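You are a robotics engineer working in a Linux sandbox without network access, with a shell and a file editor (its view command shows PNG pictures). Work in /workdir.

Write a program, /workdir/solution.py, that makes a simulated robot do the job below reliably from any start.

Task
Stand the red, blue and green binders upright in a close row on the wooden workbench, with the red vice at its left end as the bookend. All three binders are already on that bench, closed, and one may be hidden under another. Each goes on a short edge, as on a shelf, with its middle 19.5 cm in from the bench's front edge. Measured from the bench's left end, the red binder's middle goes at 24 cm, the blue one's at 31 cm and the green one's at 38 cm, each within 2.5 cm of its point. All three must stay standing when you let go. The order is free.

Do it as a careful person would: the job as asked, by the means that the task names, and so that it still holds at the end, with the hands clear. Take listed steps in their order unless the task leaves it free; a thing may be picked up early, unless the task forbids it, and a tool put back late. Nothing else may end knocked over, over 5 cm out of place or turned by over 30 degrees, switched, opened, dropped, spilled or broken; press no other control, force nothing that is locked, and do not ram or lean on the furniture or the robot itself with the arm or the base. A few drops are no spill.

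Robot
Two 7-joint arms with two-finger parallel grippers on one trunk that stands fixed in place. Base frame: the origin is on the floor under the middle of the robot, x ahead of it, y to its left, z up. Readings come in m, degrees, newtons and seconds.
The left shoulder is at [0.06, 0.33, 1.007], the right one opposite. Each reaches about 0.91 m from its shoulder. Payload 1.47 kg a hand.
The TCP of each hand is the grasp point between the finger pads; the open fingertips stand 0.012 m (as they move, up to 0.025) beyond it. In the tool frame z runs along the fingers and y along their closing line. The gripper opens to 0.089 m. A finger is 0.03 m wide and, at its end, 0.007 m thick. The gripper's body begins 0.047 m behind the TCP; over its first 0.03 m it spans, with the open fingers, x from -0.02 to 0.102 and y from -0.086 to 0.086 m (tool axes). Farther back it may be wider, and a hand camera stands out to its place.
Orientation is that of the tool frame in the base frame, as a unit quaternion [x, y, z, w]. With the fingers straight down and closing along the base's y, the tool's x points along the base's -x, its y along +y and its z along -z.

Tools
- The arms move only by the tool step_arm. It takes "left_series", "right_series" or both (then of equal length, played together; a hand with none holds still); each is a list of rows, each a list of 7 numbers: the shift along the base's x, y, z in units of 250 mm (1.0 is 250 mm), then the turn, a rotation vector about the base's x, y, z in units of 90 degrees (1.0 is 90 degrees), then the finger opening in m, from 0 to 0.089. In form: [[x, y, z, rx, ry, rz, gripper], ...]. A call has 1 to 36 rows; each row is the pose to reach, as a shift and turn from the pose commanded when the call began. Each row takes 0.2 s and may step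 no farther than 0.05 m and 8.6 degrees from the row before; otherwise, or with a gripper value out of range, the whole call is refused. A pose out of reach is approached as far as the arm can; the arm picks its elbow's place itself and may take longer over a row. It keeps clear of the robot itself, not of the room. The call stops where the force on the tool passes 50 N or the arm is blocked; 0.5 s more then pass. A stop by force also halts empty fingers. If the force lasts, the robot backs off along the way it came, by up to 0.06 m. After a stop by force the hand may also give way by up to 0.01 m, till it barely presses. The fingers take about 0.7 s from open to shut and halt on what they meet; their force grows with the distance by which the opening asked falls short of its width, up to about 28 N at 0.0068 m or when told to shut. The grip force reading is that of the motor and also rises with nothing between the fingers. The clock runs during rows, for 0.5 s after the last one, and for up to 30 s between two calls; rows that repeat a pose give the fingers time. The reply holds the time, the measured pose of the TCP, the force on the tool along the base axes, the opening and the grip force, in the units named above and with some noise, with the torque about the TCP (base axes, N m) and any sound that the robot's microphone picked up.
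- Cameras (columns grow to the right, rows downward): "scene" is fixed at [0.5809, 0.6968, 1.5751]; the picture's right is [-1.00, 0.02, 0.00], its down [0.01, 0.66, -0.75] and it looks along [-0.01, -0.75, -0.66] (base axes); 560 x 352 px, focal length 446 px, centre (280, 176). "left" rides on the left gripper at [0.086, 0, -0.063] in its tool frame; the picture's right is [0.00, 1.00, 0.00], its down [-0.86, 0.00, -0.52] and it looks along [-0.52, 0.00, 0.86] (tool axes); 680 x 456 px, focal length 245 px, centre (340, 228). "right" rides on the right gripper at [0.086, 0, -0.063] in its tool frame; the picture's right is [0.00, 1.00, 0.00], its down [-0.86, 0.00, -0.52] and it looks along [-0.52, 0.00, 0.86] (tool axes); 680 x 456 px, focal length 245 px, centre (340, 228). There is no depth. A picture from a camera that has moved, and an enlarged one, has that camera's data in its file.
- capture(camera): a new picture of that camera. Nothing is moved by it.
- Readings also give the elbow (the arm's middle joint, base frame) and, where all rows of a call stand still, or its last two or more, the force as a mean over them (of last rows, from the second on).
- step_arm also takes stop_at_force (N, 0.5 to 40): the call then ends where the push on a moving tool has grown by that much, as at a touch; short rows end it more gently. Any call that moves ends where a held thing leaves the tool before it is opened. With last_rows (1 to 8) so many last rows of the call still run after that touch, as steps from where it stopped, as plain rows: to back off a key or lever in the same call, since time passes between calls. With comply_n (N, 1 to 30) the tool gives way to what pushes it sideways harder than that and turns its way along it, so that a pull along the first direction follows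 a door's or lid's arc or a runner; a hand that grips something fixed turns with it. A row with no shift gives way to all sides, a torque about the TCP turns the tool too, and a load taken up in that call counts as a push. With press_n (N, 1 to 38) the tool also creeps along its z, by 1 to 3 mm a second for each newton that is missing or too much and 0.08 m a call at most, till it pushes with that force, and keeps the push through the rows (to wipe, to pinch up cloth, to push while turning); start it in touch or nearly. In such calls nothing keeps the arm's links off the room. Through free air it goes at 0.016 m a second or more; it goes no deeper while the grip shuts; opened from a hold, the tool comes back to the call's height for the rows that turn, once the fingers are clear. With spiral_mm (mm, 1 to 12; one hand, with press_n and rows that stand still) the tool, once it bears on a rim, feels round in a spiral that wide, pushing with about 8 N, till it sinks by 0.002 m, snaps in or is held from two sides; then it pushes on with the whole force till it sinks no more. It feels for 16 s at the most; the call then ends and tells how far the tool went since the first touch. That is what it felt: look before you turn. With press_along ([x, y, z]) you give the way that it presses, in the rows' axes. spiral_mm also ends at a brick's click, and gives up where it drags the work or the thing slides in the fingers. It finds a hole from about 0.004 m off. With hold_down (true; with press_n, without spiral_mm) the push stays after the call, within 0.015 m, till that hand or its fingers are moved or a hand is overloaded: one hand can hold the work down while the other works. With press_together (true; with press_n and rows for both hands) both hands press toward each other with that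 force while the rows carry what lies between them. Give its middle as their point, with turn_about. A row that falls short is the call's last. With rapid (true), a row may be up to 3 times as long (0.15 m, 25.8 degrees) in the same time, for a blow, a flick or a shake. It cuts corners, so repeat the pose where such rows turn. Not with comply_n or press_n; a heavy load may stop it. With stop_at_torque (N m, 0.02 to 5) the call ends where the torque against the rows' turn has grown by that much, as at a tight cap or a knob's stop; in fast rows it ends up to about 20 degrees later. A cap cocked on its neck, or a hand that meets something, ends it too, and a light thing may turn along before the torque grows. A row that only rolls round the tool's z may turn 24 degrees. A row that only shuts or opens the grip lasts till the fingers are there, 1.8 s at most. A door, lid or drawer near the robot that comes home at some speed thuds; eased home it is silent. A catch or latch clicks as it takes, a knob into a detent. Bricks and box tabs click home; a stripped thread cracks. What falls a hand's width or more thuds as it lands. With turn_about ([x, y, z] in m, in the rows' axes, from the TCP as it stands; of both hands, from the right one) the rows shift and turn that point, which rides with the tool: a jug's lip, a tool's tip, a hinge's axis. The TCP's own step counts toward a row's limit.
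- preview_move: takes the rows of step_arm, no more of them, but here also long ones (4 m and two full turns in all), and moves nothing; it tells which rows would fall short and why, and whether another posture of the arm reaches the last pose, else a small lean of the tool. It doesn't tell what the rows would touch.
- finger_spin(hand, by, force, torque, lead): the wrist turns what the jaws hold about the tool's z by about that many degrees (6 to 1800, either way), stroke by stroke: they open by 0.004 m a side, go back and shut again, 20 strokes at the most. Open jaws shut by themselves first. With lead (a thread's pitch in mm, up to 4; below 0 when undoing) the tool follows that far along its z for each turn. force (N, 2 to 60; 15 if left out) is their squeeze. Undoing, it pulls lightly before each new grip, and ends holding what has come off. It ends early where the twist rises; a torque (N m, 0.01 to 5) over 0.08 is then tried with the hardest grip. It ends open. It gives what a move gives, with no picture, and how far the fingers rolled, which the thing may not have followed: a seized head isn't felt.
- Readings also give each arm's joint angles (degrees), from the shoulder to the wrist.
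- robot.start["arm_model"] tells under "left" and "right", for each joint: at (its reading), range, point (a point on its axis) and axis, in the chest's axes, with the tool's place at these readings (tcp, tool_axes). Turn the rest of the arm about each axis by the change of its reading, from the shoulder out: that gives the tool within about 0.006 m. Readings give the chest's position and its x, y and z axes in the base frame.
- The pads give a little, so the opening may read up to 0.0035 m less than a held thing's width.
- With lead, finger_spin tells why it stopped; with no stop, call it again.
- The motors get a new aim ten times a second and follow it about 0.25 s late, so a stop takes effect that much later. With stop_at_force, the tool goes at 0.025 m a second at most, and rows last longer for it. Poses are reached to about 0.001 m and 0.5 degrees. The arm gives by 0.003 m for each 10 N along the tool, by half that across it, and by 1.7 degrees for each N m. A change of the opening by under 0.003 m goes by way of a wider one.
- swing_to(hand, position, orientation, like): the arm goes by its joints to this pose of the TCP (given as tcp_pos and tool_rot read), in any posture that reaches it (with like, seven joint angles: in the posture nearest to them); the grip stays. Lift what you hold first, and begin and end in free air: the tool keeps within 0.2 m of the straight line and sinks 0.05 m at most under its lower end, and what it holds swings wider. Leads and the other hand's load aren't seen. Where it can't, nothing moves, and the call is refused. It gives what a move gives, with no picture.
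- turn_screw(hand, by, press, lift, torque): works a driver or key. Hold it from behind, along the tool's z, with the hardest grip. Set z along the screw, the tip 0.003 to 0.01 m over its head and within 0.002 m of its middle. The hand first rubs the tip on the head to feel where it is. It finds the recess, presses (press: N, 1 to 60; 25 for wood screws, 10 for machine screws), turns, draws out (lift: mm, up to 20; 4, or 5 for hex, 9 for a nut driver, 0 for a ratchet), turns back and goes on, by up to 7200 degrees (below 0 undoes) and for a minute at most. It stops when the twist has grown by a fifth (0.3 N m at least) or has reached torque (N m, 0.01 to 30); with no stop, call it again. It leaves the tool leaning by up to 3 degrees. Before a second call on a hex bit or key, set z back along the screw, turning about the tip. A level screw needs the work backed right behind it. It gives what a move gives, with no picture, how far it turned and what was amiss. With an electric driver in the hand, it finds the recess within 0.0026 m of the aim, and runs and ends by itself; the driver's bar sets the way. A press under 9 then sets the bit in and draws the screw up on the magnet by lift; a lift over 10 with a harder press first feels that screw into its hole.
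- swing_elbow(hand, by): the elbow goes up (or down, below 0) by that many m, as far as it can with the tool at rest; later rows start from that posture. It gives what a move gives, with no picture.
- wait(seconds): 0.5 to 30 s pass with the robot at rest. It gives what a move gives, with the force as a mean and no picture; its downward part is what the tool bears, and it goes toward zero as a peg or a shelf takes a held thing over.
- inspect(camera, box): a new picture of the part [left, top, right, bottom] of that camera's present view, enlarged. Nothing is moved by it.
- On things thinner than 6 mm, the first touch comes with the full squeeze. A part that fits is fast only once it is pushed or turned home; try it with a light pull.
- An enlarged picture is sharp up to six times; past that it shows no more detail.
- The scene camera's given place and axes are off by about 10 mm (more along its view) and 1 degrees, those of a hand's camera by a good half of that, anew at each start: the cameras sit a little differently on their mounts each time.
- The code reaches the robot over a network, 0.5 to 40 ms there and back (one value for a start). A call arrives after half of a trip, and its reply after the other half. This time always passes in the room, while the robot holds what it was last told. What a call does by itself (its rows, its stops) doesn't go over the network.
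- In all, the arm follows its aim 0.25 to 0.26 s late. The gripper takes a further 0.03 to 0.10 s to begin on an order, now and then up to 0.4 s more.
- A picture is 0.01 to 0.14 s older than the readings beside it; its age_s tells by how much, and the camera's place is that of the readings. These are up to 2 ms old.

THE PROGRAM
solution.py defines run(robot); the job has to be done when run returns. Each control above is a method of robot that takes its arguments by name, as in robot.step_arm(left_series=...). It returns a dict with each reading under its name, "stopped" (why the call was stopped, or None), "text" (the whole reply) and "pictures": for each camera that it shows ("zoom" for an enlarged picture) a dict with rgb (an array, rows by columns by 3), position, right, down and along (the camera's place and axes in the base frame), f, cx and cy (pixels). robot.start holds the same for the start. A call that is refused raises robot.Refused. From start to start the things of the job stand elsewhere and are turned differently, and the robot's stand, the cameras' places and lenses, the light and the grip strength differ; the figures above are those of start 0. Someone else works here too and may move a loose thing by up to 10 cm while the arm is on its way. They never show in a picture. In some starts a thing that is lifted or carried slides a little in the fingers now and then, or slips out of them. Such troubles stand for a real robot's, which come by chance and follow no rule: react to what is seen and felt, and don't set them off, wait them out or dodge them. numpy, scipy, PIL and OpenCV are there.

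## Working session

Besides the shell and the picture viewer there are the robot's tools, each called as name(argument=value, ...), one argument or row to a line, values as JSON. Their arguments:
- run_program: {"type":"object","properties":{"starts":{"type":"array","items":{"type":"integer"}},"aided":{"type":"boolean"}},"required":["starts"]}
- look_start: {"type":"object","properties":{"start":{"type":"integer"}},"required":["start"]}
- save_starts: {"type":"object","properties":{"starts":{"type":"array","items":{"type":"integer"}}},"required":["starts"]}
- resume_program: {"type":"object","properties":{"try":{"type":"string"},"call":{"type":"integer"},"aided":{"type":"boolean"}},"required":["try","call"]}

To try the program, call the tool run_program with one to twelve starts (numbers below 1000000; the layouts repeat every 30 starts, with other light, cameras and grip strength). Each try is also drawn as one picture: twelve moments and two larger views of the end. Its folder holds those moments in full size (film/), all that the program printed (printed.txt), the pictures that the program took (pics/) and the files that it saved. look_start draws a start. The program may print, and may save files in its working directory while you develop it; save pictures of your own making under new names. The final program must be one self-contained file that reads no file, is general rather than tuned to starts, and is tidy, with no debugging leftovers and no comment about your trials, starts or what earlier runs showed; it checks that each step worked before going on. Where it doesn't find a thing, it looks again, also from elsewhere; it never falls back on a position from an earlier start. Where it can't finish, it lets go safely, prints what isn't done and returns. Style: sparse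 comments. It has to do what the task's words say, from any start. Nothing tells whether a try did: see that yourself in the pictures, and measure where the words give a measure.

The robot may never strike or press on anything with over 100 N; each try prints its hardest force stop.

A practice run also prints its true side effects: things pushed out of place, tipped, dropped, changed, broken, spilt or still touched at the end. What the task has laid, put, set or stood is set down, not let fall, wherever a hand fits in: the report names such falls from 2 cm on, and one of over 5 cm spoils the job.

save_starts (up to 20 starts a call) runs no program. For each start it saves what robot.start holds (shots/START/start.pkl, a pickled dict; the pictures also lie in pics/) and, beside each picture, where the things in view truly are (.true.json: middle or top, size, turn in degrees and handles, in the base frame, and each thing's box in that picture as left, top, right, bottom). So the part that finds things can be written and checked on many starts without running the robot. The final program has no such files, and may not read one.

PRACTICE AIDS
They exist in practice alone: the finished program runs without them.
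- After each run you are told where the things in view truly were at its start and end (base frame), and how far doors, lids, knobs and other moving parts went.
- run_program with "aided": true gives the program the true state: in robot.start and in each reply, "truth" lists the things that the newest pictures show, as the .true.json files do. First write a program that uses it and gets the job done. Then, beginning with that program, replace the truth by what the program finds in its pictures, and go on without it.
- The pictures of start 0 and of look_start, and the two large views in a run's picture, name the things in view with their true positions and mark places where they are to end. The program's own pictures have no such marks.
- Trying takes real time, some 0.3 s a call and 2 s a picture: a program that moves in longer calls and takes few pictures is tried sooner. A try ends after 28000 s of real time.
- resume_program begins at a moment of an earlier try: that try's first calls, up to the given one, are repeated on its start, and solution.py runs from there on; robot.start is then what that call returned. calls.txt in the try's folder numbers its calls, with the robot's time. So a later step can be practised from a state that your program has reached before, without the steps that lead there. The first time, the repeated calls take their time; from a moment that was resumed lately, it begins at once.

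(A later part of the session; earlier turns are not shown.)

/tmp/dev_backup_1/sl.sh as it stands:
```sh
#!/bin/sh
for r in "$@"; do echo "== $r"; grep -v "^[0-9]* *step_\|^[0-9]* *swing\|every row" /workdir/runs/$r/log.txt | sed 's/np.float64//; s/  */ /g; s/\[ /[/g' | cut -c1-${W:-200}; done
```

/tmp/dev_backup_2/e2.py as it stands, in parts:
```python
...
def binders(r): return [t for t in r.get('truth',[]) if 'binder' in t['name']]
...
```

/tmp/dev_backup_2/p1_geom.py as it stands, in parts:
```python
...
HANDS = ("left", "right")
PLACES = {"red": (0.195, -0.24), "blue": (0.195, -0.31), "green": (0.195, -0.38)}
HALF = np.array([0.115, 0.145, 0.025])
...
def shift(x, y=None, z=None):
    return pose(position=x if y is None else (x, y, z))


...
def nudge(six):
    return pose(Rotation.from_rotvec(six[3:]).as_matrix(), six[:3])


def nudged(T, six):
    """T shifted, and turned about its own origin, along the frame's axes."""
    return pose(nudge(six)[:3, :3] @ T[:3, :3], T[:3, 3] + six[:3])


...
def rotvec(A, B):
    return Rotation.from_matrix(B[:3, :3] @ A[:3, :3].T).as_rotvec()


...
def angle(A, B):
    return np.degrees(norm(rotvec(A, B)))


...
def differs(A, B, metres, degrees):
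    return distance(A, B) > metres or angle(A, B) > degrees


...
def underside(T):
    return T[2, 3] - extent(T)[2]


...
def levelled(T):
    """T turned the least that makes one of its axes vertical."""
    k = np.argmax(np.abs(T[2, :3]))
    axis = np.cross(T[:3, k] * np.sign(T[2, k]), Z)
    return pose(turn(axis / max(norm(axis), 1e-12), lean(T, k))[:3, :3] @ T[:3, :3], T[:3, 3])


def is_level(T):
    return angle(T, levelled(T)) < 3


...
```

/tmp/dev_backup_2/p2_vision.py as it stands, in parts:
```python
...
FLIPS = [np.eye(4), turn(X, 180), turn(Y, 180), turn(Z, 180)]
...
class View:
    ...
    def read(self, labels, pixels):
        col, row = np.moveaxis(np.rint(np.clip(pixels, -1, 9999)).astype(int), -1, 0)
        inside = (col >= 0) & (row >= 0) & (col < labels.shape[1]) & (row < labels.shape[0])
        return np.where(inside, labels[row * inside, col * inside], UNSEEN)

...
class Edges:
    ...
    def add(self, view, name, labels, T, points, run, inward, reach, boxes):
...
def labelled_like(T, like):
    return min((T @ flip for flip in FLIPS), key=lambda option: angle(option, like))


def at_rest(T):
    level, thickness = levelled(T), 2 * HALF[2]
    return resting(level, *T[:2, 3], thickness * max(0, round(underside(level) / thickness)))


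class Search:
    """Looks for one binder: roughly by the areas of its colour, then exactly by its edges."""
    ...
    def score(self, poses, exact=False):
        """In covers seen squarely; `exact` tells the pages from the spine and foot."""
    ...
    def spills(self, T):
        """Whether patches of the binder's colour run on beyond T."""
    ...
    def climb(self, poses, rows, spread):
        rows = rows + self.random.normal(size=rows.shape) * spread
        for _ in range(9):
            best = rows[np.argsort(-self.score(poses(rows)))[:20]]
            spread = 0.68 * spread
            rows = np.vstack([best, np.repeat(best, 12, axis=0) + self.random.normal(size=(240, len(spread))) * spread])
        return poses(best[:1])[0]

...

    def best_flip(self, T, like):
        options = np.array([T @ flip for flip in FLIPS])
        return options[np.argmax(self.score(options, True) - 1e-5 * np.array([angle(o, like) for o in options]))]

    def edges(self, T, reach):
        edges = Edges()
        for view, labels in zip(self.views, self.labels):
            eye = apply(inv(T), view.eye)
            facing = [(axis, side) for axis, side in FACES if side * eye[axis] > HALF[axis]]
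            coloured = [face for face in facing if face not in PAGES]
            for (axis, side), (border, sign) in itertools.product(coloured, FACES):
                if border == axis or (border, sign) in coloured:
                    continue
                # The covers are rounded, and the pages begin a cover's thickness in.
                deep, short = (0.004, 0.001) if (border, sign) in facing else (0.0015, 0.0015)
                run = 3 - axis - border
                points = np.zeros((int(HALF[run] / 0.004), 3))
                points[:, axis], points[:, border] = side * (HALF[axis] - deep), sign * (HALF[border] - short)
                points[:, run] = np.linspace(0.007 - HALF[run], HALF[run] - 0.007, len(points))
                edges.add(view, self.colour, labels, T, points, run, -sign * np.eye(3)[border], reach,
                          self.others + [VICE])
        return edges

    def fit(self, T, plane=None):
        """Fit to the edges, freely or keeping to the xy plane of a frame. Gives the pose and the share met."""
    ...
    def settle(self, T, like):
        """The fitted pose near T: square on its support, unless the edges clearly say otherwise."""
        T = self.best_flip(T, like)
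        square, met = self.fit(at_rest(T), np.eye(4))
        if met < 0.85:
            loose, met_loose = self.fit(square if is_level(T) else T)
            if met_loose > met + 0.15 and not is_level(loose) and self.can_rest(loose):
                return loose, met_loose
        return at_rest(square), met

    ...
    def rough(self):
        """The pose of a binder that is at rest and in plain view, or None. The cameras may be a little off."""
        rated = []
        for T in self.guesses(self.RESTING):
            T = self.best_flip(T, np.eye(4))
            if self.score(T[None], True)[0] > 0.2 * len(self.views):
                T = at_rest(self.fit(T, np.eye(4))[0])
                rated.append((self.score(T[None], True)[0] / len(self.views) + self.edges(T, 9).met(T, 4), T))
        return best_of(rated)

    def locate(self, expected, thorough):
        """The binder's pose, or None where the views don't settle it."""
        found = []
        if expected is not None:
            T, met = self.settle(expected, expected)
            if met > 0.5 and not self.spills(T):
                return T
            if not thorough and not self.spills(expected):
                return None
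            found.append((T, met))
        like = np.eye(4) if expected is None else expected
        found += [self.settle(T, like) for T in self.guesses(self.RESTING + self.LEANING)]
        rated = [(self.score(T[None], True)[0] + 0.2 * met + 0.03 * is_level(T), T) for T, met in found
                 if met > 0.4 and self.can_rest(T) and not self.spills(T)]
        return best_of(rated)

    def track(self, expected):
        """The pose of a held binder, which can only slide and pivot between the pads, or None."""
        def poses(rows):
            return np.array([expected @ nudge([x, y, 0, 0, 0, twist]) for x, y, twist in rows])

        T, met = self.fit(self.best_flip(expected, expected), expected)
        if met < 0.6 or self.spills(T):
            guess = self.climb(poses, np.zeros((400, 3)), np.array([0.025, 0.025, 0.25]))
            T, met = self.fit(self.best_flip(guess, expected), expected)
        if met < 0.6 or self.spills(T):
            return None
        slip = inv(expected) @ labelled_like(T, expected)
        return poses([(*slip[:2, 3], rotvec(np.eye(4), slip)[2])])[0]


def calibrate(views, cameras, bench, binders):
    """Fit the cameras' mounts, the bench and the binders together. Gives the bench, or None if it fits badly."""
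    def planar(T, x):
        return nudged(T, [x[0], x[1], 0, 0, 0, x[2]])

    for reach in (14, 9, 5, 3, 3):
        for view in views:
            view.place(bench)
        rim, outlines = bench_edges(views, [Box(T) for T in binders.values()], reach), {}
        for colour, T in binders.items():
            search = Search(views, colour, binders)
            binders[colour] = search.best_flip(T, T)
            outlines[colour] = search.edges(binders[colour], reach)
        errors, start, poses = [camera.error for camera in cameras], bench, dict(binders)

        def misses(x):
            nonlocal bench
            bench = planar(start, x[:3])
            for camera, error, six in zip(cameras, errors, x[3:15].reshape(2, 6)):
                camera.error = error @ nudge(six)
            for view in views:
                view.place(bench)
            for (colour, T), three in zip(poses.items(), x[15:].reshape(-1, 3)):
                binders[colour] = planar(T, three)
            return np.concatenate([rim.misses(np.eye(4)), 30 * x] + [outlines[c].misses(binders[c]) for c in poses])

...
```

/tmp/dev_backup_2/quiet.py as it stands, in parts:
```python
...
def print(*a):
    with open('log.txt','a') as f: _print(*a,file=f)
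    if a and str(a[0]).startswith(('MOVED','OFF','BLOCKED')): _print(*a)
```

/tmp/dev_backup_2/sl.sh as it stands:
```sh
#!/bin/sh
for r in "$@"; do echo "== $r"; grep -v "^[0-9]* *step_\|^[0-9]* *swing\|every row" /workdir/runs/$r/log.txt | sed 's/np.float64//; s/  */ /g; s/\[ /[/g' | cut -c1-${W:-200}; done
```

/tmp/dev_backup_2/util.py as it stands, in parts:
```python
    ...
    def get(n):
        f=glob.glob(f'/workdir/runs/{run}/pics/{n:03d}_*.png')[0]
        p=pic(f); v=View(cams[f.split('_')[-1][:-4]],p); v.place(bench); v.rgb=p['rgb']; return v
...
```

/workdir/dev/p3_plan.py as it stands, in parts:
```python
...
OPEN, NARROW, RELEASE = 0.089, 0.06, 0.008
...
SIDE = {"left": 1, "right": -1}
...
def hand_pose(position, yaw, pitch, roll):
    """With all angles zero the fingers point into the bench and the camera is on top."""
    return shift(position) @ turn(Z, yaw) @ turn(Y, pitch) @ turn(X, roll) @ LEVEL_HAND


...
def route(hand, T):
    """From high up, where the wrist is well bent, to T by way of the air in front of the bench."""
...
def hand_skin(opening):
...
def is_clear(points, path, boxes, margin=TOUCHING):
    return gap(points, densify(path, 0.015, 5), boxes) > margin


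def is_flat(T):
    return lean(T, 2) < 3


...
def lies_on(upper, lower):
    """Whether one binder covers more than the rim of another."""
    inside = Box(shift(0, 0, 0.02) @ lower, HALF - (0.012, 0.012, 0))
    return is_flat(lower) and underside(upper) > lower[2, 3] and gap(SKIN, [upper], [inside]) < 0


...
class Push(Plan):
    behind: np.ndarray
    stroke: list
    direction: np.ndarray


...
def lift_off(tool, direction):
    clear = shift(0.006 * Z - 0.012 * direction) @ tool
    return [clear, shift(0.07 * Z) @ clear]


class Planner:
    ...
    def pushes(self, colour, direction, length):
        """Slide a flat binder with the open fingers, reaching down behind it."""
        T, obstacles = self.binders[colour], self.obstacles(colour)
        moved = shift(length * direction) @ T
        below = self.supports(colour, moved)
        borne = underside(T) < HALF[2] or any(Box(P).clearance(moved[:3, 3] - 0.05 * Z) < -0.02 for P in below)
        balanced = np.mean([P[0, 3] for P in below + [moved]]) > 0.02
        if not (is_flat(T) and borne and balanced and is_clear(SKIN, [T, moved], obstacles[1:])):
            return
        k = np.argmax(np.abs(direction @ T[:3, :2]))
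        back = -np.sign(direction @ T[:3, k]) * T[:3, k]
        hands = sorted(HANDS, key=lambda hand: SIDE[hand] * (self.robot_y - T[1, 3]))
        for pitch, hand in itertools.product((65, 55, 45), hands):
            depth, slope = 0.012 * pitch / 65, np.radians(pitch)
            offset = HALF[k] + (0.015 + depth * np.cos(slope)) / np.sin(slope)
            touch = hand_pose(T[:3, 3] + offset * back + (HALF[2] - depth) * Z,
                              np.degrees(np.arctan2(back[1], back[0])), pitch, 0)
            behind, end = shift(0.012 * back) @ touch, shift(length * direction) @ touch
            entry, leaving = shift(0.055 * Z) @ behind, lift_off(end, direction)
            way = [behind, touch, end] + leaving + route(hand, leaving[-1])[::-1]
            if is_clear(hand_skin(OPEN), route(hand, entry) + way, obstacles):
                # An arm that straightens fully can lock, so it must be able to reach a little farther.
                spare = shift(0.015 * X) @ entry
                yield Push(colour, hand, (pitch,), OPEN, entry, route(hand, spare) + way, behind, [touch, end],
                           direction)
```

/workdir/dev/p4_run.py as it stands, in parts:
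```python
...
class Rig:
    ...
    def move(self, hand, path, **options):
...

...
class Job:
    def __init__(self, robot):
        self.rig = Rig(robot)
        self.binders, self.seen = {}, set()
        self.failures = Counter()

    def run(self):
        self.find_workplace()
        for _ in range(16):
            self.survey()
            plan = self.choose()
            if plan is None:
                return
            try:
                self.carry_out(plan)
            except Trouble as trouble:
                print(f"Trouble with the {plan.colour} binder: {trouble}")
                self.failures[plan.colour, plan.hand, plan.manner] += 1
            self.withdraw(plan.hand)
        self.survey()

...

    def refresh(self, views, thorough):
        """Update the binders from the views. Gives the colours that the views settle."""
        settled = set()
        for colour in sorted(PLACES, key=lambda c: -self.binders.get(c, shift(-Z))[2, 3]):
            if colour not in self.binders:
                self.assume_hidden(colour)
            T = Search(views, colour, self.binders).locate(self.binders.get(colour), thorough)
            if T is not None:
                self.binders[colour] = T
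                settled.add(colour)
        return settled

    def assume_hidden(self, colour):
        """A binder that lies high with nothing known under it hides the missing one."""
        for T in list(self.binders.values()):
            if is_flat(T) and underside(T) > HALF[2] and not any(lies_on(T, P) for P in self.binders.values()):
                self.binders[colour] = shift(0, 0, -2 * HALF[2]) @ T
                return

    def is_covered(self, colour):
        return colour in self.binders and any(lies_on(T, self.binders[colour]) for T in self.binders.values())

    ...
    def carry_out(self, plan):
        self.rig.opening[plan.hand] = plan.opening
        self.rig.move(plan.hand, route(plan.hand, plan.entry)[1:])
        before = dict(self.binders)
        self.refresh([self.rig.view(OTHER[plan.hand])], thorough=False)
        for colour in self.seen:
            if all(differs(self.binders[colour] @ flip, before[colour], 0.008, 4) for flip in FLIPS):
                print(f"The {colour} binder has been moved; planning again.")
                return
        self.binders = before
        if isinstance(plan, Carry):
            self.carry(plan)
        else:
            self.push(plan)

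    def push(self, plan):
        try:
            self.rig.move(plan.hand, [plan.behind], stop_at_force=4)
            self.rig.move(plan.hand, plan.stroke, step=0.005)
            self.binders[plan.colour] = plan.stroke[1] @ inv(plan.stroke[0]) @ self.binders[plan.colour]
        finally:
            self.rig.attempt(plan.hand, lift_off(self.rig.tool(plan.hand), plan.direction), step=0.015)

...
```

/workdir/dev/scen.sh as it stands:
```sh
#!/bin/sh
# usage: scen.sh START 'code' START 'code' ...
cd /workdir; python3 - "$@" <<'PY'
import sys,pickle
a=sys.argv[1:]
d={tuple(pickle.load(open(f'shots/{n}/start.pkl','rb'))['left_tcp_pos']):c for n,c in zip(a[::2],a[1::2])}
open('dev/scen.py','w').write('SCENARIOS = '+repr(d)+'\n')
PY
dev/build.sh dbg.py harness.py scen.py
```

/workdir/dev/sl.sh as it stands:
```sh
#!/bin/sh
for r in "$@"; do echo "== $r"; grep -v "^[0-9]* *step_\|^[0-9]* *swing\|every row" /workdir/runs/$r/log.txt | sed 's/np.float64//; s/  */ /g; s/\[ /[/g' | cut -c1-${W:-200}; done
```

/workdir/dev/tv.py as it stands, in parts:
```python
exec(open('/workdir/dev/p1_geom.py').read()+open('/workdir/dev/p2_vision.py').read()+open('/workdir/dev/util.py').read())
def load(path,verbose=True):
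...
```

View /workdir/runs/024_start2/film.png

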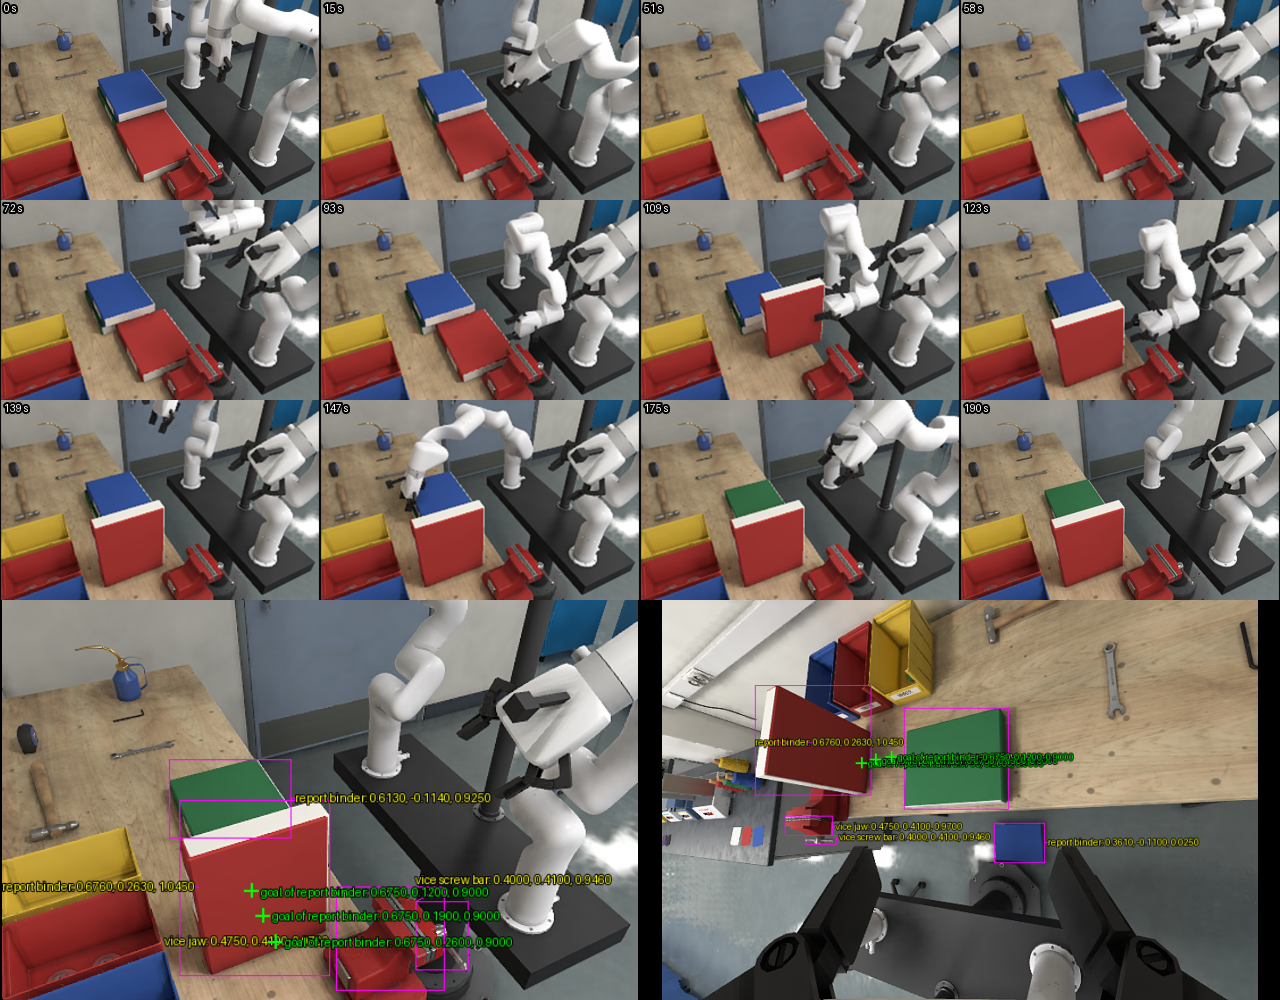

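```bash
cd /workdir && python3 - <<'EOF'
p='dev/p1_geom.py'; s=open(p).read()
s=s.replace("return angle(T, levelled(T)) < 3","return angle(T, levelled(T)) < 6")
open(p,'w').write(s)
p='dev/p2_vision.py'; s=open(p).read()
s=s.replace('''    def track(self, expected):
        """The pose of a held binder, which can only slide and pivot between the pads, or None."""
        def poses(rows):
            return np.array([expected @ nudge([x, y, 0, 0, 0, twist]) for x, y, twist in rows])

        T, met = self.fit(self.best_flip(expected, expected), expected)
        if met < 0.6 or self.spills(T):
            guess = self.climb(poses, np.zeros((400, 3)), np.array([0.025, 0.025, 0.25]))
            T, met = self.fit(self.best_flip(guess, expected), expected)
        if met < 0.6 or self.spills(T):
            return None
        slip = inv(expected) @ labelled_like(T, expected)
        return poses([(*slip[:2, 3], rotvec(np.eye(4), slip)[2])])[0]
''','''    def near(self, T):
        """The best-scoring pose that T can slide and pivot to in the plane of its covers."""
        def poses(rows):
            return np.array([T @ planar(row) for row in rows])

        return self.climb(poses, np.zeros((400, 3)), np.array([0.025, 0.025, 0.25]))

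    def track(self, expected):
        """The pose of a held binder, which stays in the plane of the pads, or None."""
        T, met = self.fit(self.best_flip(expected, expected), expected)
        if met < 0.6 or self.spills(T):
            T, met = self.fit(self.best_flip(self.near(expected), expected), expected)
        if met < 0.6 or self.spills(T):
            return None
        slip = inv(expected) @ labelled_like(T, expected)
        return expected @ planar([*slip[:2, 3], rotvec(np.eye(4), slip)[2]])
''')
s=s.replace('''    def planar(T, x):
        return nudged(T, [x[0], x[1], 0, 0, 0, x[2]])

''','')
s=s.replace("bench = planar(start, x[:3])","bench = start @ planar(x[:3])").replace("binders[colour] = planar(T, three)","binders[colour] = nudged(T, [*three[:2], 0, 0, 0, three[2]])")
open(p,'w').write(s)
p='dev/p1_geom.py'; s=open(p).read()
s=s.replace('''def nudged(T, six):''','''def planar(three):
    return nudge([*three[:2], 0, 0, 0, three[2]])


def nudged(T, six):''')
open(p,'w').write(s)

p='dev/p4_run.py'; s=open(p).read()
a=s.index("    def refresh("); b=s.index("    def is_covered(")
s=s[:a]+'''    def refresh(self, views, thorough):
        """Update the binders from the views, the upper ones first. Gives the colours that the views settle."""
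        settled, hidden = set(), [c for c in PLACES if c not in self.binders or self.is_covered(c)]
        for colour in sorted(PLACES, key=lambda c: (c in hidden, -self.binders.get(c, shift(-Z))[2, 3])):
            search = Search(views, colour, self.binders)
            if thorough and colour in hidden:
                for T in self.unsupported(settled)[:1]:
                    self.binders[colour] = search.near(shift(0, 0, -2 * HALF[2]) @ T)
            T = search.locate(self.binders.get(colour), thorough)
            if T is not None:
                self.binders[colour] = T
                settled.add(colour)
        return settled

    def unsupported(self, colours):
        """Those of these binders that lie high on none of the others, and so hide one."""
        poses = [self.binders[colour] for colour in colours]
        return [T for T in poses if is_flat(T) and underside(T) > HALF[2] and not any(lies_on(T, P) for P in poses)]

'''+s[b:]
s=s.replace('''            self.rig.move(plan.hand, plan.stroke, step=0.005)
            self.binders[plan.colour] = plan.stroke[1] @ inv(plan.stroke[0]) @ self.binders[plan.colour]
''','''            self.rig.move(plan.hand, plan.stroke, step=0.005, **plan.pressure)
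            self.binders[plan.colour] = plan.outcome
''')
s=s.replace("[plan.behind], stop_at_force=4","[plan.poised], stop_at_force=4")
open(p,'w').write(s)

p='dev/p3_plan.py'; s=open(p).read()
s=s.replace('''    behind: np.ndarray
    stroke: list
    direction: np.ndarray
''','''    poised: np.ndarray
    stroke: list
    direction: np.ndarray
    pressure: dict
    outcome: np.ndarray
''')
a=s.index('        k = np.argmax(np.abs(direction @ T[:3, :2]))')
s=s[:a]+'''        k = np.argmax(np.abs(direction @ T[:3, :2]))
        back = -np.sign(direction @ T[:3, k]) * T[:3, k]
        hands = sorted(HANDS, key=lambda hand: SIDE[hand] * (self.robot_y - T[1, 3]))
        for (manner, pitch), hand in itertools.product((("hook", 65), ("hook", 55), ("drag", 60)), hands):
            if manner == "hook":
                poised = hand_pose(T[:3, 3] + (HALF[k] + 0.035 + 0.0003 * (65 - pitch)) * back + 0.014 * Z,
                                   np.degrees(np.arctan2(back[1], back[0])), pitch, 0)
                stroke, pressure = [shift((0.012 + length) * direction) @ poised], {}
            else:
                poised = hand_pose(T[:3, 3] + 0.05 * Z, 0, pitch, 0)
                stroke = [poised] * 8 + [shift(length * direction) @ poised]
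                pressure = {"press_n": 12, "press_along": [0, 0, -1]}
            entry, leaving = shift(0.055 * Z) @ poised, lift_off(stroke[-1], direction)
            way = [poised, stroke[-1]] + leaving + route(hand, leaving[-1])[::-1]
            if is_clear(hand_skin(OPEN), route(hand, entry) + way, obstacles):
                # An arm that straightens fully can lock, so it must be able to reach a little farther.
                spare = shift(0.015 * X) @ entry
                yield Push(colour, hand, (manner, pitch), OPEN, entry, route(hand, spare) + way, poised, stroke,
                           direction, pressure, moved)
'''
s=s.replace('''"""Slide a flat binder with the open fingers, reaching down behind it."""''','''"""Slide a flat binder with the open fingers: hooked down behind it, or else pressed on its cover."""''')
open(p,'w').write(s)
import numpy as np
for pitch in (65,55,45):
    depth, slope = 0.012 * pitch / 65, np.radians(pitch)
    print(pitch, (0.015 + depth * np.cos(slope)) / np.sin(slope)+0.012, 0.025-depth)
EOF
dev/scen.sh 2 'shove(job,"green",0.08,z=0.022)' 5 'shove(job,"red",0.10)' 8 'shove(job,"green",0.10,z=0.022)' 3 'shove(job,"red",0.06,0.08,0)'
```

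```text
65 0.03414636068229736 0.013000000000000001
55 0.03742141845016658 0.014846153846153847
45 0.04152089574328874 0.016692307692307694
1182 solution.py
```

```bash
cd /workdir && python3 - <<'EOF'
p='dev/p3_plan.py'; s=open(p).read()
s=s.replace("(HALF[k] + 0.035 + 0.0003 * (65 - pitch)) * back","(HALF[k] + 0.036) * back")
open(p,'w').write(s)
EOF
dev/scen.sh 2 'shove(job,"green",0.08,z=0.022)' 5 'shove(job,"red",0.10)' 8 'shove(job,"green",0.10,z=0.022)' 3 'shove(job,"red",0.06,0.08,0)'
cat > dev/res.py <<'EOF'
import sys,re,glob
EOF
```

```text
1182 solution.py
```

run_program(
  starts=[2,5,8,3],
  aided=true,
)

```text
start 2: the program ran to its end; ended at 309 s after 154 calls; force stops 0; side effects: none; picture: runs/025_start2/film.png
truly, at the start (base frame, m): report binder middle [0.55, 0.18, 0.925], turned 26.0 degrees; fitting bench top top [0.805, -0.25, 0.9], turned -90.0 degrees; report binder middle [0.54, -0.105, 0.975], turned 50.0 degrees; report binder middle [0.55, -0.115, 0.925], turned 20.0 degrees; vice screw bar middle [0.4, 0.41, 0.946], turned to -0.0 degrees (shut 0.0, open 200.0); vice jaw middle [0.475, 0.41, 0.97], slid to -0.0 (shut 0.0, open 0.08)
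truly, at the end (base frame, m): report binder middle [0.675, 0.265, 1.045], turned 91.0 degrees; fitting bench top top [0.805, -0.25, 0.9], turned -90.0 degrees; report binder middle [0.673, 0.189, 1.045], turned 90.0 degrees; report binder middle [0.675, 0.114, 1.045], turned 90.0 degrees; vice jaw middle [0.475, 0.41, 0.97], slid to -0.0 (shut 0.0, open 0.08); vice screw bar middle [0.4, 0.41, 0.946], turned to -0.0 degrees (shut 0.0, open 200.0)
truly, parts that move: vice screw bar turns from 0 (shut) to 200 (open) degrees: -0 at the start, -0 to -0 on the way, -0 at the end; vice jaw slides from 0 (shut) to 80 (open) mm: -0 at the start, -0 to -0 on the way, -0 at the end
The green binder has been moved; planning again.
The green binder has been moved; planning again.
All three binders stand in their places.

start 5: the program ran to its end; ended at 447 s after 225 calls; force stops 0; side effects: none; picture: runs/025_start5/film.png
truly, at the start (base frame, m): report binder middle [0.65, 0.08, 0.925], turned 26.0 degrees; fitting bench top top [0.905, -0.35, 0.9], turned -90.0 degrees; report binder middle [0.64, -0.205, 0.975], turned 50.0 degrees; report binder middle [0.65, -0.215, 0.925], turned 20.0 degrees; vice screw bar middle [0.5, 0.31, 0.946], turned to -0.0 degrees (shut 0.0, open 200.0); vice jaw middle [0.574, 0.31, 0.97], slid to -0.0 (shut 0.0, open 0.08)
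truly, at the end (base frame, m): report binder middle [0.774, 0.164, 1.045], turned 89.0 degrees; fitting bench top top [0.905, -0.35, 0.9], turned -90.0 degrees; report binder middle [0.585, -0.207, 0.975], turned -2.0 degrees; report binder middle [0.65, -0.216, 0.925], turned -2.0 degrees; vice jaw middle [0.574, 0.31, 0.97], slid to -0.0 (shut 0.0, open 0.08); vice screw bar middle [0.5, 0.31, 0.946], turned to -0.0 degrees (shut 0.0, open 200.0)
truly, parts that move: vice screw bar turns from 0 (shut) to 200 (open) degrees: -0 at the start, -0 to -0 on the way, -0 at the end; vice jaw slides from 0 (shut) to 80 (open) mm: -0 at the start, -0 to -0 on the way, -0 at the end
The green binder has been moved; planning again.
The green binder has been moved; planning again.
The green binder has been moved; planning again.
The green binder has been moved; planning again.
The green binder has been moved; planning again.
The green binder has been moved; planning again.
The green binder has been moved; planning again.
The green binder has been moved; planning again.
The green binder has been moved; planning again.
The green binder has been moved; planning again.
The green binder has been moved; planning again.
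Not done: the blue binder is not seen standing in its place.
Not done: the green binder is not seen standing in its place.

start 8: the program ran to its end; ended at 358 s after 185 calls; force stops 0; side effects: none; picture: runs/025_start8/film.png
truly, at the start (base frame, m): report binder middle [0.65, 0.13, 0.925], turned 26.0 degrees; fitting bench top top [0.905, -0.3, 0.9], turned -90.0 degrees; report binder middle [0.64, -0.155, 0.975], turned 50.0 degrees; report binder middle [0.65, -0.165, 0.925], turned 20.0 degrees; vice screw bar middle [0.5, 0.36, 0.946], turned to -0.0 degrees (shut 0.0, open 200.0); vice jaw middle [0.575, 0.36, 0.97], slid to -0.0 (shut 0.0, open 0.08)
truly, at the end (base frame, m): report binder middle [0.775, 0.216, 1.045], turned 91.0 degrees; fitting bench top top [0.905, -0.3, 0.9], turned -90.0 degrees; report binder middle [0.774, 0.141, 1.045], turned 91.0 degrees; report binder middle [0.774, 0.064, 1.045], turned 90.0 degrees; vice jaw middle [0.575, 0.36, 0.97], slid to -0.0 (shut 0.0, open 0.08); vice screw bar middle [0.5, 0.36, 0.946], turned to -0.0 degrees (shut 0.0, open 200.0)
truly, parts that move: vice screw bar turns from 0 (shut) to 200 (open) degrees: -0 at the start, -0 to -0 on the way, -0 at the end; vice jaw slides from 0 (shut) to 80 (open) mm: -0 at the start, -0 to -0 on the way, -0 at the end
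The green binder has been moved; planning again.
All three binders stand in their places.

start 3: the program ran to its end; ended at 297 s after 144 calls; force stops 0; side effects: none; picture: runs/025_start3/film.png
truly, at the start (base frame, m): report binder middle [0.6, 0.13, 0.925], turned 26.0 degrees; fitting bench top top [0.855, -0.3, 0.9], turned -90.0 degrees; report binder middle [0.59, -0.155, 0.975], turned 50.0 degrees; report binder middle [0.6, -0.165, 0.925], turned 20.0 degrees; vice screw bar middle [0.45, 0.36, 0.946], turned to -0.0 degrees (shut 0.0, open 200.0); vice jaw middle [0.525, 0.36, 0.97], slid to -0.0 (shut 0.0, open 0.08)
truly, at the end (base frame, m): report binder middle [0.727, 0.213, 1.045], turned 90.0 degrees; fitting bench top top [0.855, -0.3, 0.9], turned -90.0 degrees; report binder middle [0.722, 0.138, 1.045], turned 90.0 degrees; report binder middle [0.724, 0.063, 1.045], turned 90.0 degrees; vice jaw middle [0.525, 0.36, 0.97], slid to -0.0 (shut 0.0, open 0.08); vice screw bar middle [0.45, 0.36, 0.946], turned to -0.0 degrees (shut 0.0, open 200.0)
truly, parts that move: vice screw bar turns from 0 (shut) to 200 (open) degrees: -0 at the start, -0 to -0 on the way, -0 at the end; vice jaw slides from 0 (shut) to 80 (open) mm: -0 at the start, -0 to -0 on the way, -0 at the end
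All three binders stand in their places.
```

```bash
cd /workdir && W=170 dev/sl.sh 025_start5 | grep -v TRACK | head -32;  W=170 dev/sl.sh 025_start2 025_start8| grep -v TRACK; grep -A6 "PLAN ('Push.*drag" runs/025_start5/log.txt | sed 's/  */ /g; s/\[ /[/g; s/ q \[.*\]//' | head -16
```

```text
== 025_start5
BENCH [579 399 900] [0 0 0] [-0.001 -0.001 0. ] 32.9
HARNESS shove(job,"red",0.10)
REFRESH 2 5.7 red [70 -320 25] [0 0 0] err [0 0 0] | blue [60 -608 75] [180 0 -180] err [0 -3 0] | green? [49 -646 25] [-179 0 -180] err [-21 -31 0]
HARNESS done
REFRESH 2 9.9 red [165 -321 25] [-1 0 0] err [0 0 0] | blue [61 -608 75] [180 0 -180] err [0 -3 0] | green? [50 -648 25] [-180 0 -180] err [-20 -33 0]
29 preview left_series left hand would fall short: row 3, 4 (row 3: the arm is stretched; short by 0.067 m and 0.0 degrees; another posture of the arm reaches the last po
32 preview right_series right hand would fall short: row 3, 4, 5, 6, 7, 8 (row 3: the arm is stretched; short by 0.159 m and 0.0 degrees; another posture of the arm reach
PLAN ('Push', 'red', 'left', ('drag', 60), 0.089, (0.0)) 0.5
REFRESH 1 0.4 red [167 -316 25] [-1 0 0] err [2 5 0] | blue [61 -609 75] [180 0 -180] err [0 -4 0] | green? [50 -648 25] [-180 0 -180] err [-20 -33 0]
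REFRESH 2 8.1 red [135 -323 25] [-1 0 0] err [1 1 0] | blue [61 -608 75] [180 0 -180] err [0 -3 0] | green? [48 -647 25] [-179 0 -180] err [-22 -32 0]
47 preview left_series left hand would fall short: row 3, 4 (row 3: the arm is stretched; short by 0.081 m and 0.0 degrees; another posture of the arm reaches the last po
51 preview right_series right hand would fall short: row 1, 3, 4, 5, 6, 7, 8, 9, 10 (row 1: the arm is stretched; short by 0.007 m and 1.0 degrees; no clear posture reach
54 preview left_series left hand would fall short: row 3, 4 (row 3: the arm is stretched; short by 0.035 m and 0.0 degrees; another posture of the arm reaches the last po
57 preview right_series right hand would fall short: row 3, 4, 5, 6, 7, 8 (row 3: the arm is stretched; short by 0.124 m and 0.0 degrees; another posture of the arm reach
PLAN ('Push', 'red', 'left', ('drag', 60), 0.089, (0.0)) 0.4
REFRESH 1 0.3 red [136 -320 25] [-1 0 0] err [2 4 0] | blue [61 -609 75] [180 0 -180] err [0 -4 0] | green? [48 -647 25] [-179 0 -180] err [-22 -32 0]
REFRESH 2 2.5 red [104 -324 25] [0 0 0] err [1 1 0] | blue [61 -608 75] [180 0 -180] err [0 -3 0] | green? [49 -648 25] [-179 0 -180] err [-21 -33 0]
72 preview left_series left hand would fall short: row 3, 4 (row 3: the arm is stretched; short by 0.046 m and 0.0 degrees; another posture of the arm reaches the last po
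76 preview right_series right hand would fall short: row 1, 3, 4, 5, 6, 7, 8, 9, 10 (row 1: the arm is stretched; short by 0.007 m and 1.0 degrees; no clear posture reach
PLAN ('Push', 'red', 'left', ('hook', 55), 0.089, (0.0)) 0.2
REFRESH 1 0.2 red [104 -319 25] [0 0 0] err [1 6 0] | blue [61 -609 75] [180 0 -180] err [0 -4 0] | green? [49 -648 25] [-179 0 -180] err [-21 -33 0]
REFRESH 2 2.4 red [70 -324 25] [0 0 0] err [0 0 0] | blue [59 -609 75] [-180 0 -180] err [1 -4 0] | green? [50 -648 25] [-180 0 -180] err [-20 -33 0]
PLAN ('Carry', 'red', 'right', (0, 0), 0.089, (-0.097)) 0.1
REFRESH 1 0.2 red [70 -323 25] [0 0 0] err [0 1 0] | blue [59 -607 75] [-179 0 180] err [1 -2 0] | green? [50 -648 25] [-180 0 -180] err [-20 -33 0]
REFRESH 2 2.4 red [194 -236 145] [-1 0 90] err [0 0 0] | blue [59 -609 75] [-180 0 -180] err [0 -3 0] | green? [48 -648 25] [-179 0 -180] err [-22 -32 0]
PLAN ('Push', 'blue', 'right', ('hook', 65), 0.089, (0.0)) 0.1
REFRESH 1 0.2 red [196 -237 145] [-1 0 90] err [2 -1 0] | blue [59 -608 75] [-180 0 180] err [0 -2 0] | green? [48 -648 25] [-179 0 -180] err [-22 -32 0]
REFRESH 2 1.0 red [194 -236 145] [-1 0 90] err [0 0 0] | blue [5 -609 75] [-179 0 180] err [0 -2 0] | green [69 -625 25] [1 0 180] err [-1 -9 0]
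PLAN ('Carry', 'blue', 'right', (0.07, 0), 0.089, (0.094)) 0.1
REFRESH 1 0.2 red [196 -237 145] [-1 0 90] err [2 -1 0] | blue [5 -609 75] [-179 0 -180] err [0 -2 0] | green [70 -617 25] [-180 0 -180] err [0 -1 0]
REFRESH 2 1.1 red [194 -236 145] [-1 0 90] err [0 0 0] | blue [5 -609 75] [-179 0 -180] err [0 -2 0] | green [69 -625 25] [1 0 -180] err [-1 -9 0]
== 025_start2
BENCH [480 498 900] [0 0 0] [-0. -0.002 0. ] 33.1
HARNESS shove(job,"green",0.08,z=0.022)
REFRESH 2 5.6 red [70 -319 25] [0 0 0] err [0 1 0] | blue [60 -606 75] [0 0 0] err [0 -1 0] | green? [51 -648 25] [0 0 0] err [-19 -33 0]
HARNESS done
REFRESH 2 10.9 red [70 -320 25] [0 0 0] err [0 0 0] | blue [105 -605 75] [4 0 0] err [0 0 0] | green? [92 -641 25] [7 0 0] err [-29 -26 0]
PLAN ('Carry', 'red', 'right', (0, 0), 0.089, (-0.097)) 0.2
REFRESH 1 0.3 red [70 -320 25] [0 0 0] err [0 0 0] | blue [104 -605 75] [4 0 0] err [-1 0 0] | green? [92 -641 25] [7 0 0] err [-29 -26 0]
REFRESH 2 3.4 red [195 -233 145] [1 0 90] err [0 2 0] | blue [105 -608 75] [4 0 0] err [0 0 0] | green? [92 -641 25] [6 0 0] err [-30 -25 0]
PLAN ('Push', 'blue', 'right', ('hook', 65), 0.089, (0.0)) 0.1
REFRESH 1 0.1 red [196 -234 145] [1 0 90] err [1 1 0] | blue [105 -608 75] [4 0 0] err [0 0 0] | green? [92 -641 25] [6 0 0] err [-30 -25 0]
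REFRESH 2 0.6 red [195 -233 145] [0 0 90] err [0 2 0] | blue [31 -612 75] [4 0 0] err [0 0 0] | green [121 -624 25] [-177 0 0] err [-1 -8 0]
PLAN ('Carry', 'blue', 'right', (0.07, 0), 0.089, (-0.094)) 0.1
REFRESH 1 0.2 red [196 -234 145] [1 0 90] err [1 1 0] | blue [31 -612 75] [4 0 0] err [0 0 0] | green [122 -616 25] [2 0 0] err [0 0 0]
REFRESH 2 0.6 red [195 -233 145] [0 0 90] err [0 2 0] | blue [31 -612 75] [4 0 0] err [0 0 0] | green [121 -624 25] [-177 0 0] err [-1 -8 0]
PLAN ('Carry', 'blue', 'right', (0.07, 0), 0.089, (-0.094)) 0.1
REFRESH 1 0.2 red [196 -234 145] [1 0 90] err [1 1 0] | blue [31 -612 75] [4 0 0] err [0 0 0] | green [122 -616 25] [2 0 0] err [0 0 0]
REFRESH 2 0.5 red [195 -234 145] [1 0 90] err [0 1 0] | blue [31 -612 75] [4 0 0] err [0 0 0] | green [122 -616 25] [2 0 0] err [0 0 0]
PLAN ('Carry', 'blue', 'right', (0.07, 0), 0.089, (-0.094)) 0.1
REFRESH 1 0.1 red [196 -234 145] [1 0 90] err [1 1 0] | blue [31 -612 75] [4 0 0] err [0 0 0] | green [122 -616 25] [2 0 0] err [0 0 0]
REFRESH 2 0.3 red [195 -234 145] [1 0 90] err [0 1 0] | blue [192 -309 145] [0 0 90] err [-1 2 0] | green [122 -616 25] [2 0 0] err [0 0 0]
PLAN ('Push', 'green', 'right', ('hook', 65), 0.089, (0.0)) 0.1
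REFRESH 1 0.1 red [196 -234 145] [1 0 90] err [1 1 0] | blue [193 -311 145] [0 0 90] err [0 0 0] | green [122 -617 25] [2 0 0] err [0 -1 0]
REFRESH 2 0.2 red [195 -234 145] [1 0 90] err [0 1 0] | blue [192 -309 145] [0 0 90] err [-1 2 0] | green [70 -619 25] [2 0 0] err [0 0 0]
PLAN ('Carry', 'green', 'right', (0, 0), 0.089, (-0.097)) 0.1
REFRESH 1 0.2 red [196 -234 145] [1 0 90] err [1 1 0] | blue [193 -311 145] [0 0 90] err [0 0 0] | green [70 -619 25] [2 0 0] err [0 0 0]
REFRESH 2 0.3 red [195 -234 145] [1 0 90] err [0 1 0] | blue [193 -310 145] [0 0 90] err [0 1 0] | green [194 -386 145] [0 0 90] err [-1 0 0]
PLAN None 0.0
== 025_start8
BENCH [581 449 900] [0 0 0] [0.001 -0.001 0. ] 33.3
HARNESS shove(job,"green",0.10,z=0.022)
REFRESH 2 5.0 red [69 -319 25] [0 0 0] err [-1 1 0] | blue [59 -605 75] [0 0 0] err [-1 0 0] | green? [48 -644 25] [2 0 0] err [-22 -29 0]
HARNESS done
REFRESH 2 10.9 red [69 -319 25] [0 0 0] err [-1 1 0] | blue [115 -604 75] [-174 0 -180] err [-1 1 0] | green? [153 -635 25] [-177 0 -180] err [17 -20 0]
PLAN ('Carry', 'red', 'right', (0, 0), 0.089, (-0.097)) 0.1
REFRESH 1 0.3 red [69 -320 25] [0 0 0] err [-1 0 0] | blue [115 -604 75] [-174 0 -180] err [-1 1 0] | green? [153 -635 25] [-177 0 -180] err [17 -20 0]
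REFRESH 2 3.5 red [193 -233 145] [1 0 90] err [-2 1 0] | blue [115 -605 75] [6 0 0] err [-1 1 0] | green? [135 -629 25] [7 0 0] err [-1 -14 0]
55 preview right_series right hand would fall short: row 3, 4 (row 3: the arm is stretched; short by 0.053 m and 0.0 degrees; another posture of the arm reaches the last 
59 preview left_series left hand would fall short: row 1, 2, 3, 4, 5, 6, 7, 8, 9, 10 (row 1: the arm is stretched; short by 0.072 m and 4.0 degrees; no clear posture reac
PLAN ('Push', 'blue', 'right', ('hook', 55), 0.089, (0.0)) 0.3
REFRESH 1 0.1 red [194 -234 145] [1 0 90] err [-1 0 0] | blue [115 -605 75] [6 0 0] err [-1 1 0] | green? [135 -629 25] [7 0 0] err [-1 -14 0]
REFRESH 2 0.6 red [193 -233 145] [0 0 90] err [-2 1 0] | blue [69 -609 75] [6 0 0] err [-1 1 0] | green [135 -622 25] [-176 0 0] err [-1 -7 0]
PLAN ('Carry', 'blue', 'right', (0.07, 0), 0.089, (-0.094)) 0.1
REFRESH 1 0.2 red [194 -234 145] [1 0 90] err [-1 0 0] | blue [70 -609 75] [6 0 0] err [0 1 0] | green? [135 -622 25] [-176 0 0] err [-1 -7 0]
REFRESH 2 0.3 red [194 -233 145] [1 0 90] err [-1 1 0] | blue [193 -308 145] [0 0 90] err [-1 1 0] | green [136 -621 25] [3 0 -180] err [0 -6 0]
107 preview right_series right hand would fall short: row 3, 4 (row 3: the arm is stretched; short by 0.05 m and 0.0 degrees; another posture of the arm reaches the last 
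111 preview left_series left hand would fall short: row 1, 2, 3, 4, 5, 6, 7, 8, 9, 10 (row 1: the arm is stretched; short by 0.086 m and 4.0 degrees; no clear posture rea
114 preview right_series right hand would fall short: row 3 (row 3: the arm is stretched; short by 0.006 m and 0.0 degrees; another posture of the arm reaches the last po
118 preview left_series left hand would fall short: row 1, 2, 3, 4, 5, 6, 7, 8, 9, 10 (row 1: the arm is stretched; short by 0.046 m and 2.0 degrees; no clear posture rea
PLAN ('Push', 'green', 'right', ('drag', 60), 0.089, (0.0)) 0.3
REFRESH 1 0.2 red [195 -233 145] [1 0 90] err [0 1 0] | blue [194 -309 145] [1 0 90] err [0 0 0] | green [136 -614 25] [3 0 0] err [0 1 0]
REFRESH 2 0.4 red [194 -233 145] [1 0 90] err [-1 1 0] | blue [193 -308 145] [1 0 90] err [-1 1 0] | green [91 -621 25] [2 0 -180] err [0 -6 0]
PLAN ('Push', 'green', 'right', ('hook', 65), 0.089, (0.0)) 0.2
REFRESH 1 1.9 red [194 -234 145] [1 0 90] err [-1 0 0] | blue [194 -309 145] [1 0 90] err [0 0 0] | green [139 -680 25] [-179 0 180] err [-3 0 0]
REFRESH 2 0.3 red [194 -233 145] [1 0 90] err [-1 1 0] | blue [193 -308 145] [0 0 90] err [-1 1 0] | green [141 -680 25] [2 0 0] err [-1 0 0]
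142 preview right_series right hand would fall short: row 3, 4 (row 3: the arm is stretched; short by 0.043 m and 0.0 degrees; another posture of the arm reaches the last
146 preview left_series left hand would fall short: row 1, 2, 3, 4, 5, 6, 7, 8, 9, 10 (row 1: the arm is stretched; short by 0.139 m and 6.0 degrees; no clear posture rea
PLAN ('Push', 'green', 'right', ('hook', 55), 0.089, (0.0)) 0.2
REFRESH 1 0.2 red [194 -234 145] [1 0 90] err [-1 0 0] | blue [194 -309 145] [1 0 90] err [0 0 0] | green [141 -680 25] [2 0 0] err [-1 0 0]
REFRESH 2 0.3 red [194 -233 145] [1 0 90] err [-1 1 0] | blue [193 -308 145] [1 0 90] err [-1 1 0] | green [71 -682 25] [2 0 0] err [0 1 0]
PLAN ('Carry', 'green', 'right', (0, 0), 0.089, (-0.097)) 0.1
REFRESH 1 0.2 red [194 -233 145] [1 0 90] err [-1 1 0] | blue [194 -309 145] [1 0 90] err [0 0 0] | green [71 -683 25] [2 0 0] err [0 0 0]
REFRESH 2 0.4 red [194 -233 145] [1 0 90] err [-1 1 0] | blue [193 -308 145] [1 0 90] err [-1 1 0] | green [192 -385 145] [0 0 90] err [-2 1 0]
PLAN None 0.0
PLAN ('Push', 'red', 'left', ('drag', 60), 0.089, np.float64(0.0)) 0.5
36 step_ l 106.8 [165 -319 130] [0 60 0] F [0.2, 0.4, -0.6] w 0.0888 
REFRESH 1 0.4 red [167 -316 25] [-1 0 0] err [2 5 0] | blue [61 -609 75] [180 0 -180] err [0 -4 0] | green? [50 -648 25] [-180 0 -180] err [-20 -33 0]
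38 step_ l 110.2 [165 -321 75] [0 60 0] F [0.4, -0.5, 0.7] w 0.0888 
39 step_ l 116.5 [71 -320 68] [0 59 -1] F [4.6, 0.1, 12.3] w 0.0893 
40 step_ l 118.4 [79 -320 131] [0 60 0] F [-0.3, -0.1, -0.4] w 0.0892 
41 step_ l 121.5 [-80 -321 379] [0 60 0] F [-0.3, 0.7, 0.4] w 0.0892 
--
PLAN ('Push', 'red', 'left', ('drag', 60), 0.089, np.float64(0.0)) 0.4
61 step_ l 156.4 [135 -324 130] [0 60 0] F [-0.2, -0.5, -0.5] w 0.0892 
REFRESH 1 0.3 red [136 -320 25] [-1 0 0] err [2 4 0] | blue [61 -609 75] [180 0 -180] err [0 -4 0] | green? [48 -647 25] [-179 0 -180] err [-22 -32 0]
63 step_ l 159.7 [135 -324 74] [0 60 0] F [0.3, 0.2, 0.7] w 0.0892 
64 step_ l 164.8 [72 -321 68] [-1 59 -1] F [6.6, 0.5, 10.3] w 0.0895 
65 step_ l 166.7 [79 -322 132] [0 60 0] F [0.0, -0.6, -0.2] w 0.0891 
66 step_ l 169.8 [-80 -322 379] [0 60 0] F [0.8, 1.2, 0.5] w 0.0891 
```

```bash
cd /workdir && python3 - <<'EOF'
p='dev/p2_vision.py'; s=open(p).read()
a=s.index("    def best_flip("); b=s.index("    def edges(")
s=s[:a]+'''    def ranked(self, poses, like):
        """Each way round of each pose, the best-scoring first."""
        options = np.array([T @ flip for T in poses for flip in FLIPS])
        return options[np.argsort(1e-5 * np.array([angle(T, like) for T in options]) - self.score(options, True))]

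    def best_flip(self, T):
        return self.ranked([T], T)[0]

    def merit(self, T, met):
        return self.score(T[None], True)[0] + 0.2 * met

'''+s[b:]
s=s.replace('''        T = self.best_flip(T, like)
        square, met = self.fit(at_rest(T), np.eye(4))
        if met < 0.85:
''','''        T, other = self.ranked([T], like)[:2]
        square, met = self.fit(at_rest(T), np.eye(4))
        rival = self.fit(at_rest(other), np.eye(4))
        if self.merit(*rival) > self.merit(square, met) + 0.005:
            T, (square, met) = other, rival
        if met < 0.85:
''')
s=s.replace("T = self.best_flip(T, np.eye(4))","T = self.best_flip(T)")
s=s.replace("rated = [(self.score(T[None], True)[0] + 0.2 * met + 0.03 * is_level(T), T)","rated = [(self.merit(T, met) + 0.03 * is_level(T), T)")
a=s.index("    def near("); b=s.index("def calibrate(")
s=s[:a]+'''    def track(self, expected):
        """The pose of a held binder, which can only slide and pivot between the pads, or None."""
        def poses(rows):
            return np.array([expected @ planar(row) for row in rows])

        T, met = self.fit(self.best_flip(expected), expected)
        if met < 0.6 or self.spills(T):
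            guess = self.climb(poses, np.zeros((400, 3)), np.array([0.025, 0.025, 0.25]))
            T, met = self.fit(self.best_flip(guess), expected)
        if met < 0.6 or self.spills(T):
            return None
        slip = inv(expected) @ labelled_like(T, expected)
        return expected @ planar([*slip[:2, 3], rotvec(np.eye(4), slip)[2]])


'''+s[b:]
s=s.replace("search.best_flip(T, T)","search.best_flip(T)")
open(p,'w').write(s)

p='dev/p4_run.py'; s=open(p).read()
s=s.replace('''            if thorough and colour in hidden:
                for T in self.unsupported(settled)[:1]:
                    self.binders[colour] = search.near(shift(0, 0, -2 * HALF[2]) @ T)
''','''            beneath = [shift(0, 0, -2 * HALF[2]) @ T for T in self.unsupported(settled)]
            if thorough and colour in hidden and beneath:
                last = self.binders.get(colour, beneath[0])
                self.binders[colour] = search.ranked([last] + beneath, last)[0]
''')
s=s.replace('''        for colour in self.seen:
            if all(differs(self.binders[colour] @ flip, before[colour], 0.008, 4) for flip in FLIPS):
                print(f"The {colour} binder has been moved; planning again.")
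                return
''','''        for colour, T in before.items():
            moved = colour in self.seen and differs(labelled_like(self.binders[colour], T), T, 0.008, 4)
            if moved and self.alarms[colour] < 3:
                print(f"The {colour} binder seems to have been moved; planning again.")
                self.alarms[colour] += 1
                return
''')
s=s.replace("self.failures = Counter()","self.failures, self.alarms = Counter(), Counter()")
s=s.replace("for _ in range(16):","for _ in range(24):")
open(p,'w').write(s)
p='dev/p3_plan.py'; s=open(p).read()
s=s.replace('"press_n": 12','"press_n": 22').replace("[poised] * 8","[poised] * 12")
open(p,'w').write(s)
EOF
grep -n "best_flip" dev/*.py | grep -v "p2_\|^dev/v\|^dev/t[0-9]"; cat dev/rall.sh; cat dev/replay.py
```

```text
dev/replay.py:16:            F,met=S.fit(S.best_flip(a[0],a[0]),a[0]) if kind=='track' else S.settle(a[0],a[0])
dev/tv3.py:15:            P=np.array([S.best_flip(T,np.eye(4)) for T in S.guesses(S.RESTING[:3])]); out.append(S.score(P,True)/len(sel))
#!/bin/bash
# replay many runs on two CPUs
cd /workdir; printf "%s\n" "$@" | OMP_NUM_THREADS=1 xargs -P2 -I{} sh -c 'python3 dev/replay.py {} > /tmp/rep_{} 2>&1'; for r in "$@"; do cut -c1-200 /tmp/rep_$r; done
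exec(''.join(open('/workdir/dev/'+f).read() for f in('p1_geom.py','p2_vision.py','p3_plan.py','util.py')))
def replay(run,only_bad=True):
    get,ns=run_views(run); cache={}
    def V(i):
        if i not in cache: cache[i]=get(ns[i])
        return cache[i]
    n=bad=0
    for kind,idx,c,B,a,r,truth in pickle.load(open(f'/workdir/runs/{run}/calls.pkl','rb')):
        if c=='green' and a[0] is not None and lies_on(B.get('blue',shift(Z*-1)),a[0]) : continue
        S=Search([V(i) for i in idx],c,B); t=time.time()
        T=getattr(S,kind)(*a); t=time.time()-t
        err=None if T is None or not truth else min((T[:3,3]-p for p in truth),key=norm)
        n+=1
        if T is None or (err is not None and norm(err)>0.005) or not only_bad:
            bad+=1
            F,met=S.fit(S.best_flip(a[0],a[0]),a[0]) if kind=='track' else S.settle(a[0],a[0])
            print(run,kind,[ns[i] for i in idx],c,a[1:],'exp',(a[0][:3,3]*1000).round(),'->',None if T is None else (err*1000).round() if err is not None else desc(T),'met',met.round(2),S.edges(F,3).expected,'spill',S.spills(F),round(t,1))
    print(run,n,bad)
if __name__=='__main__':
    for r in sys.argv[1:]: replay(r)
```

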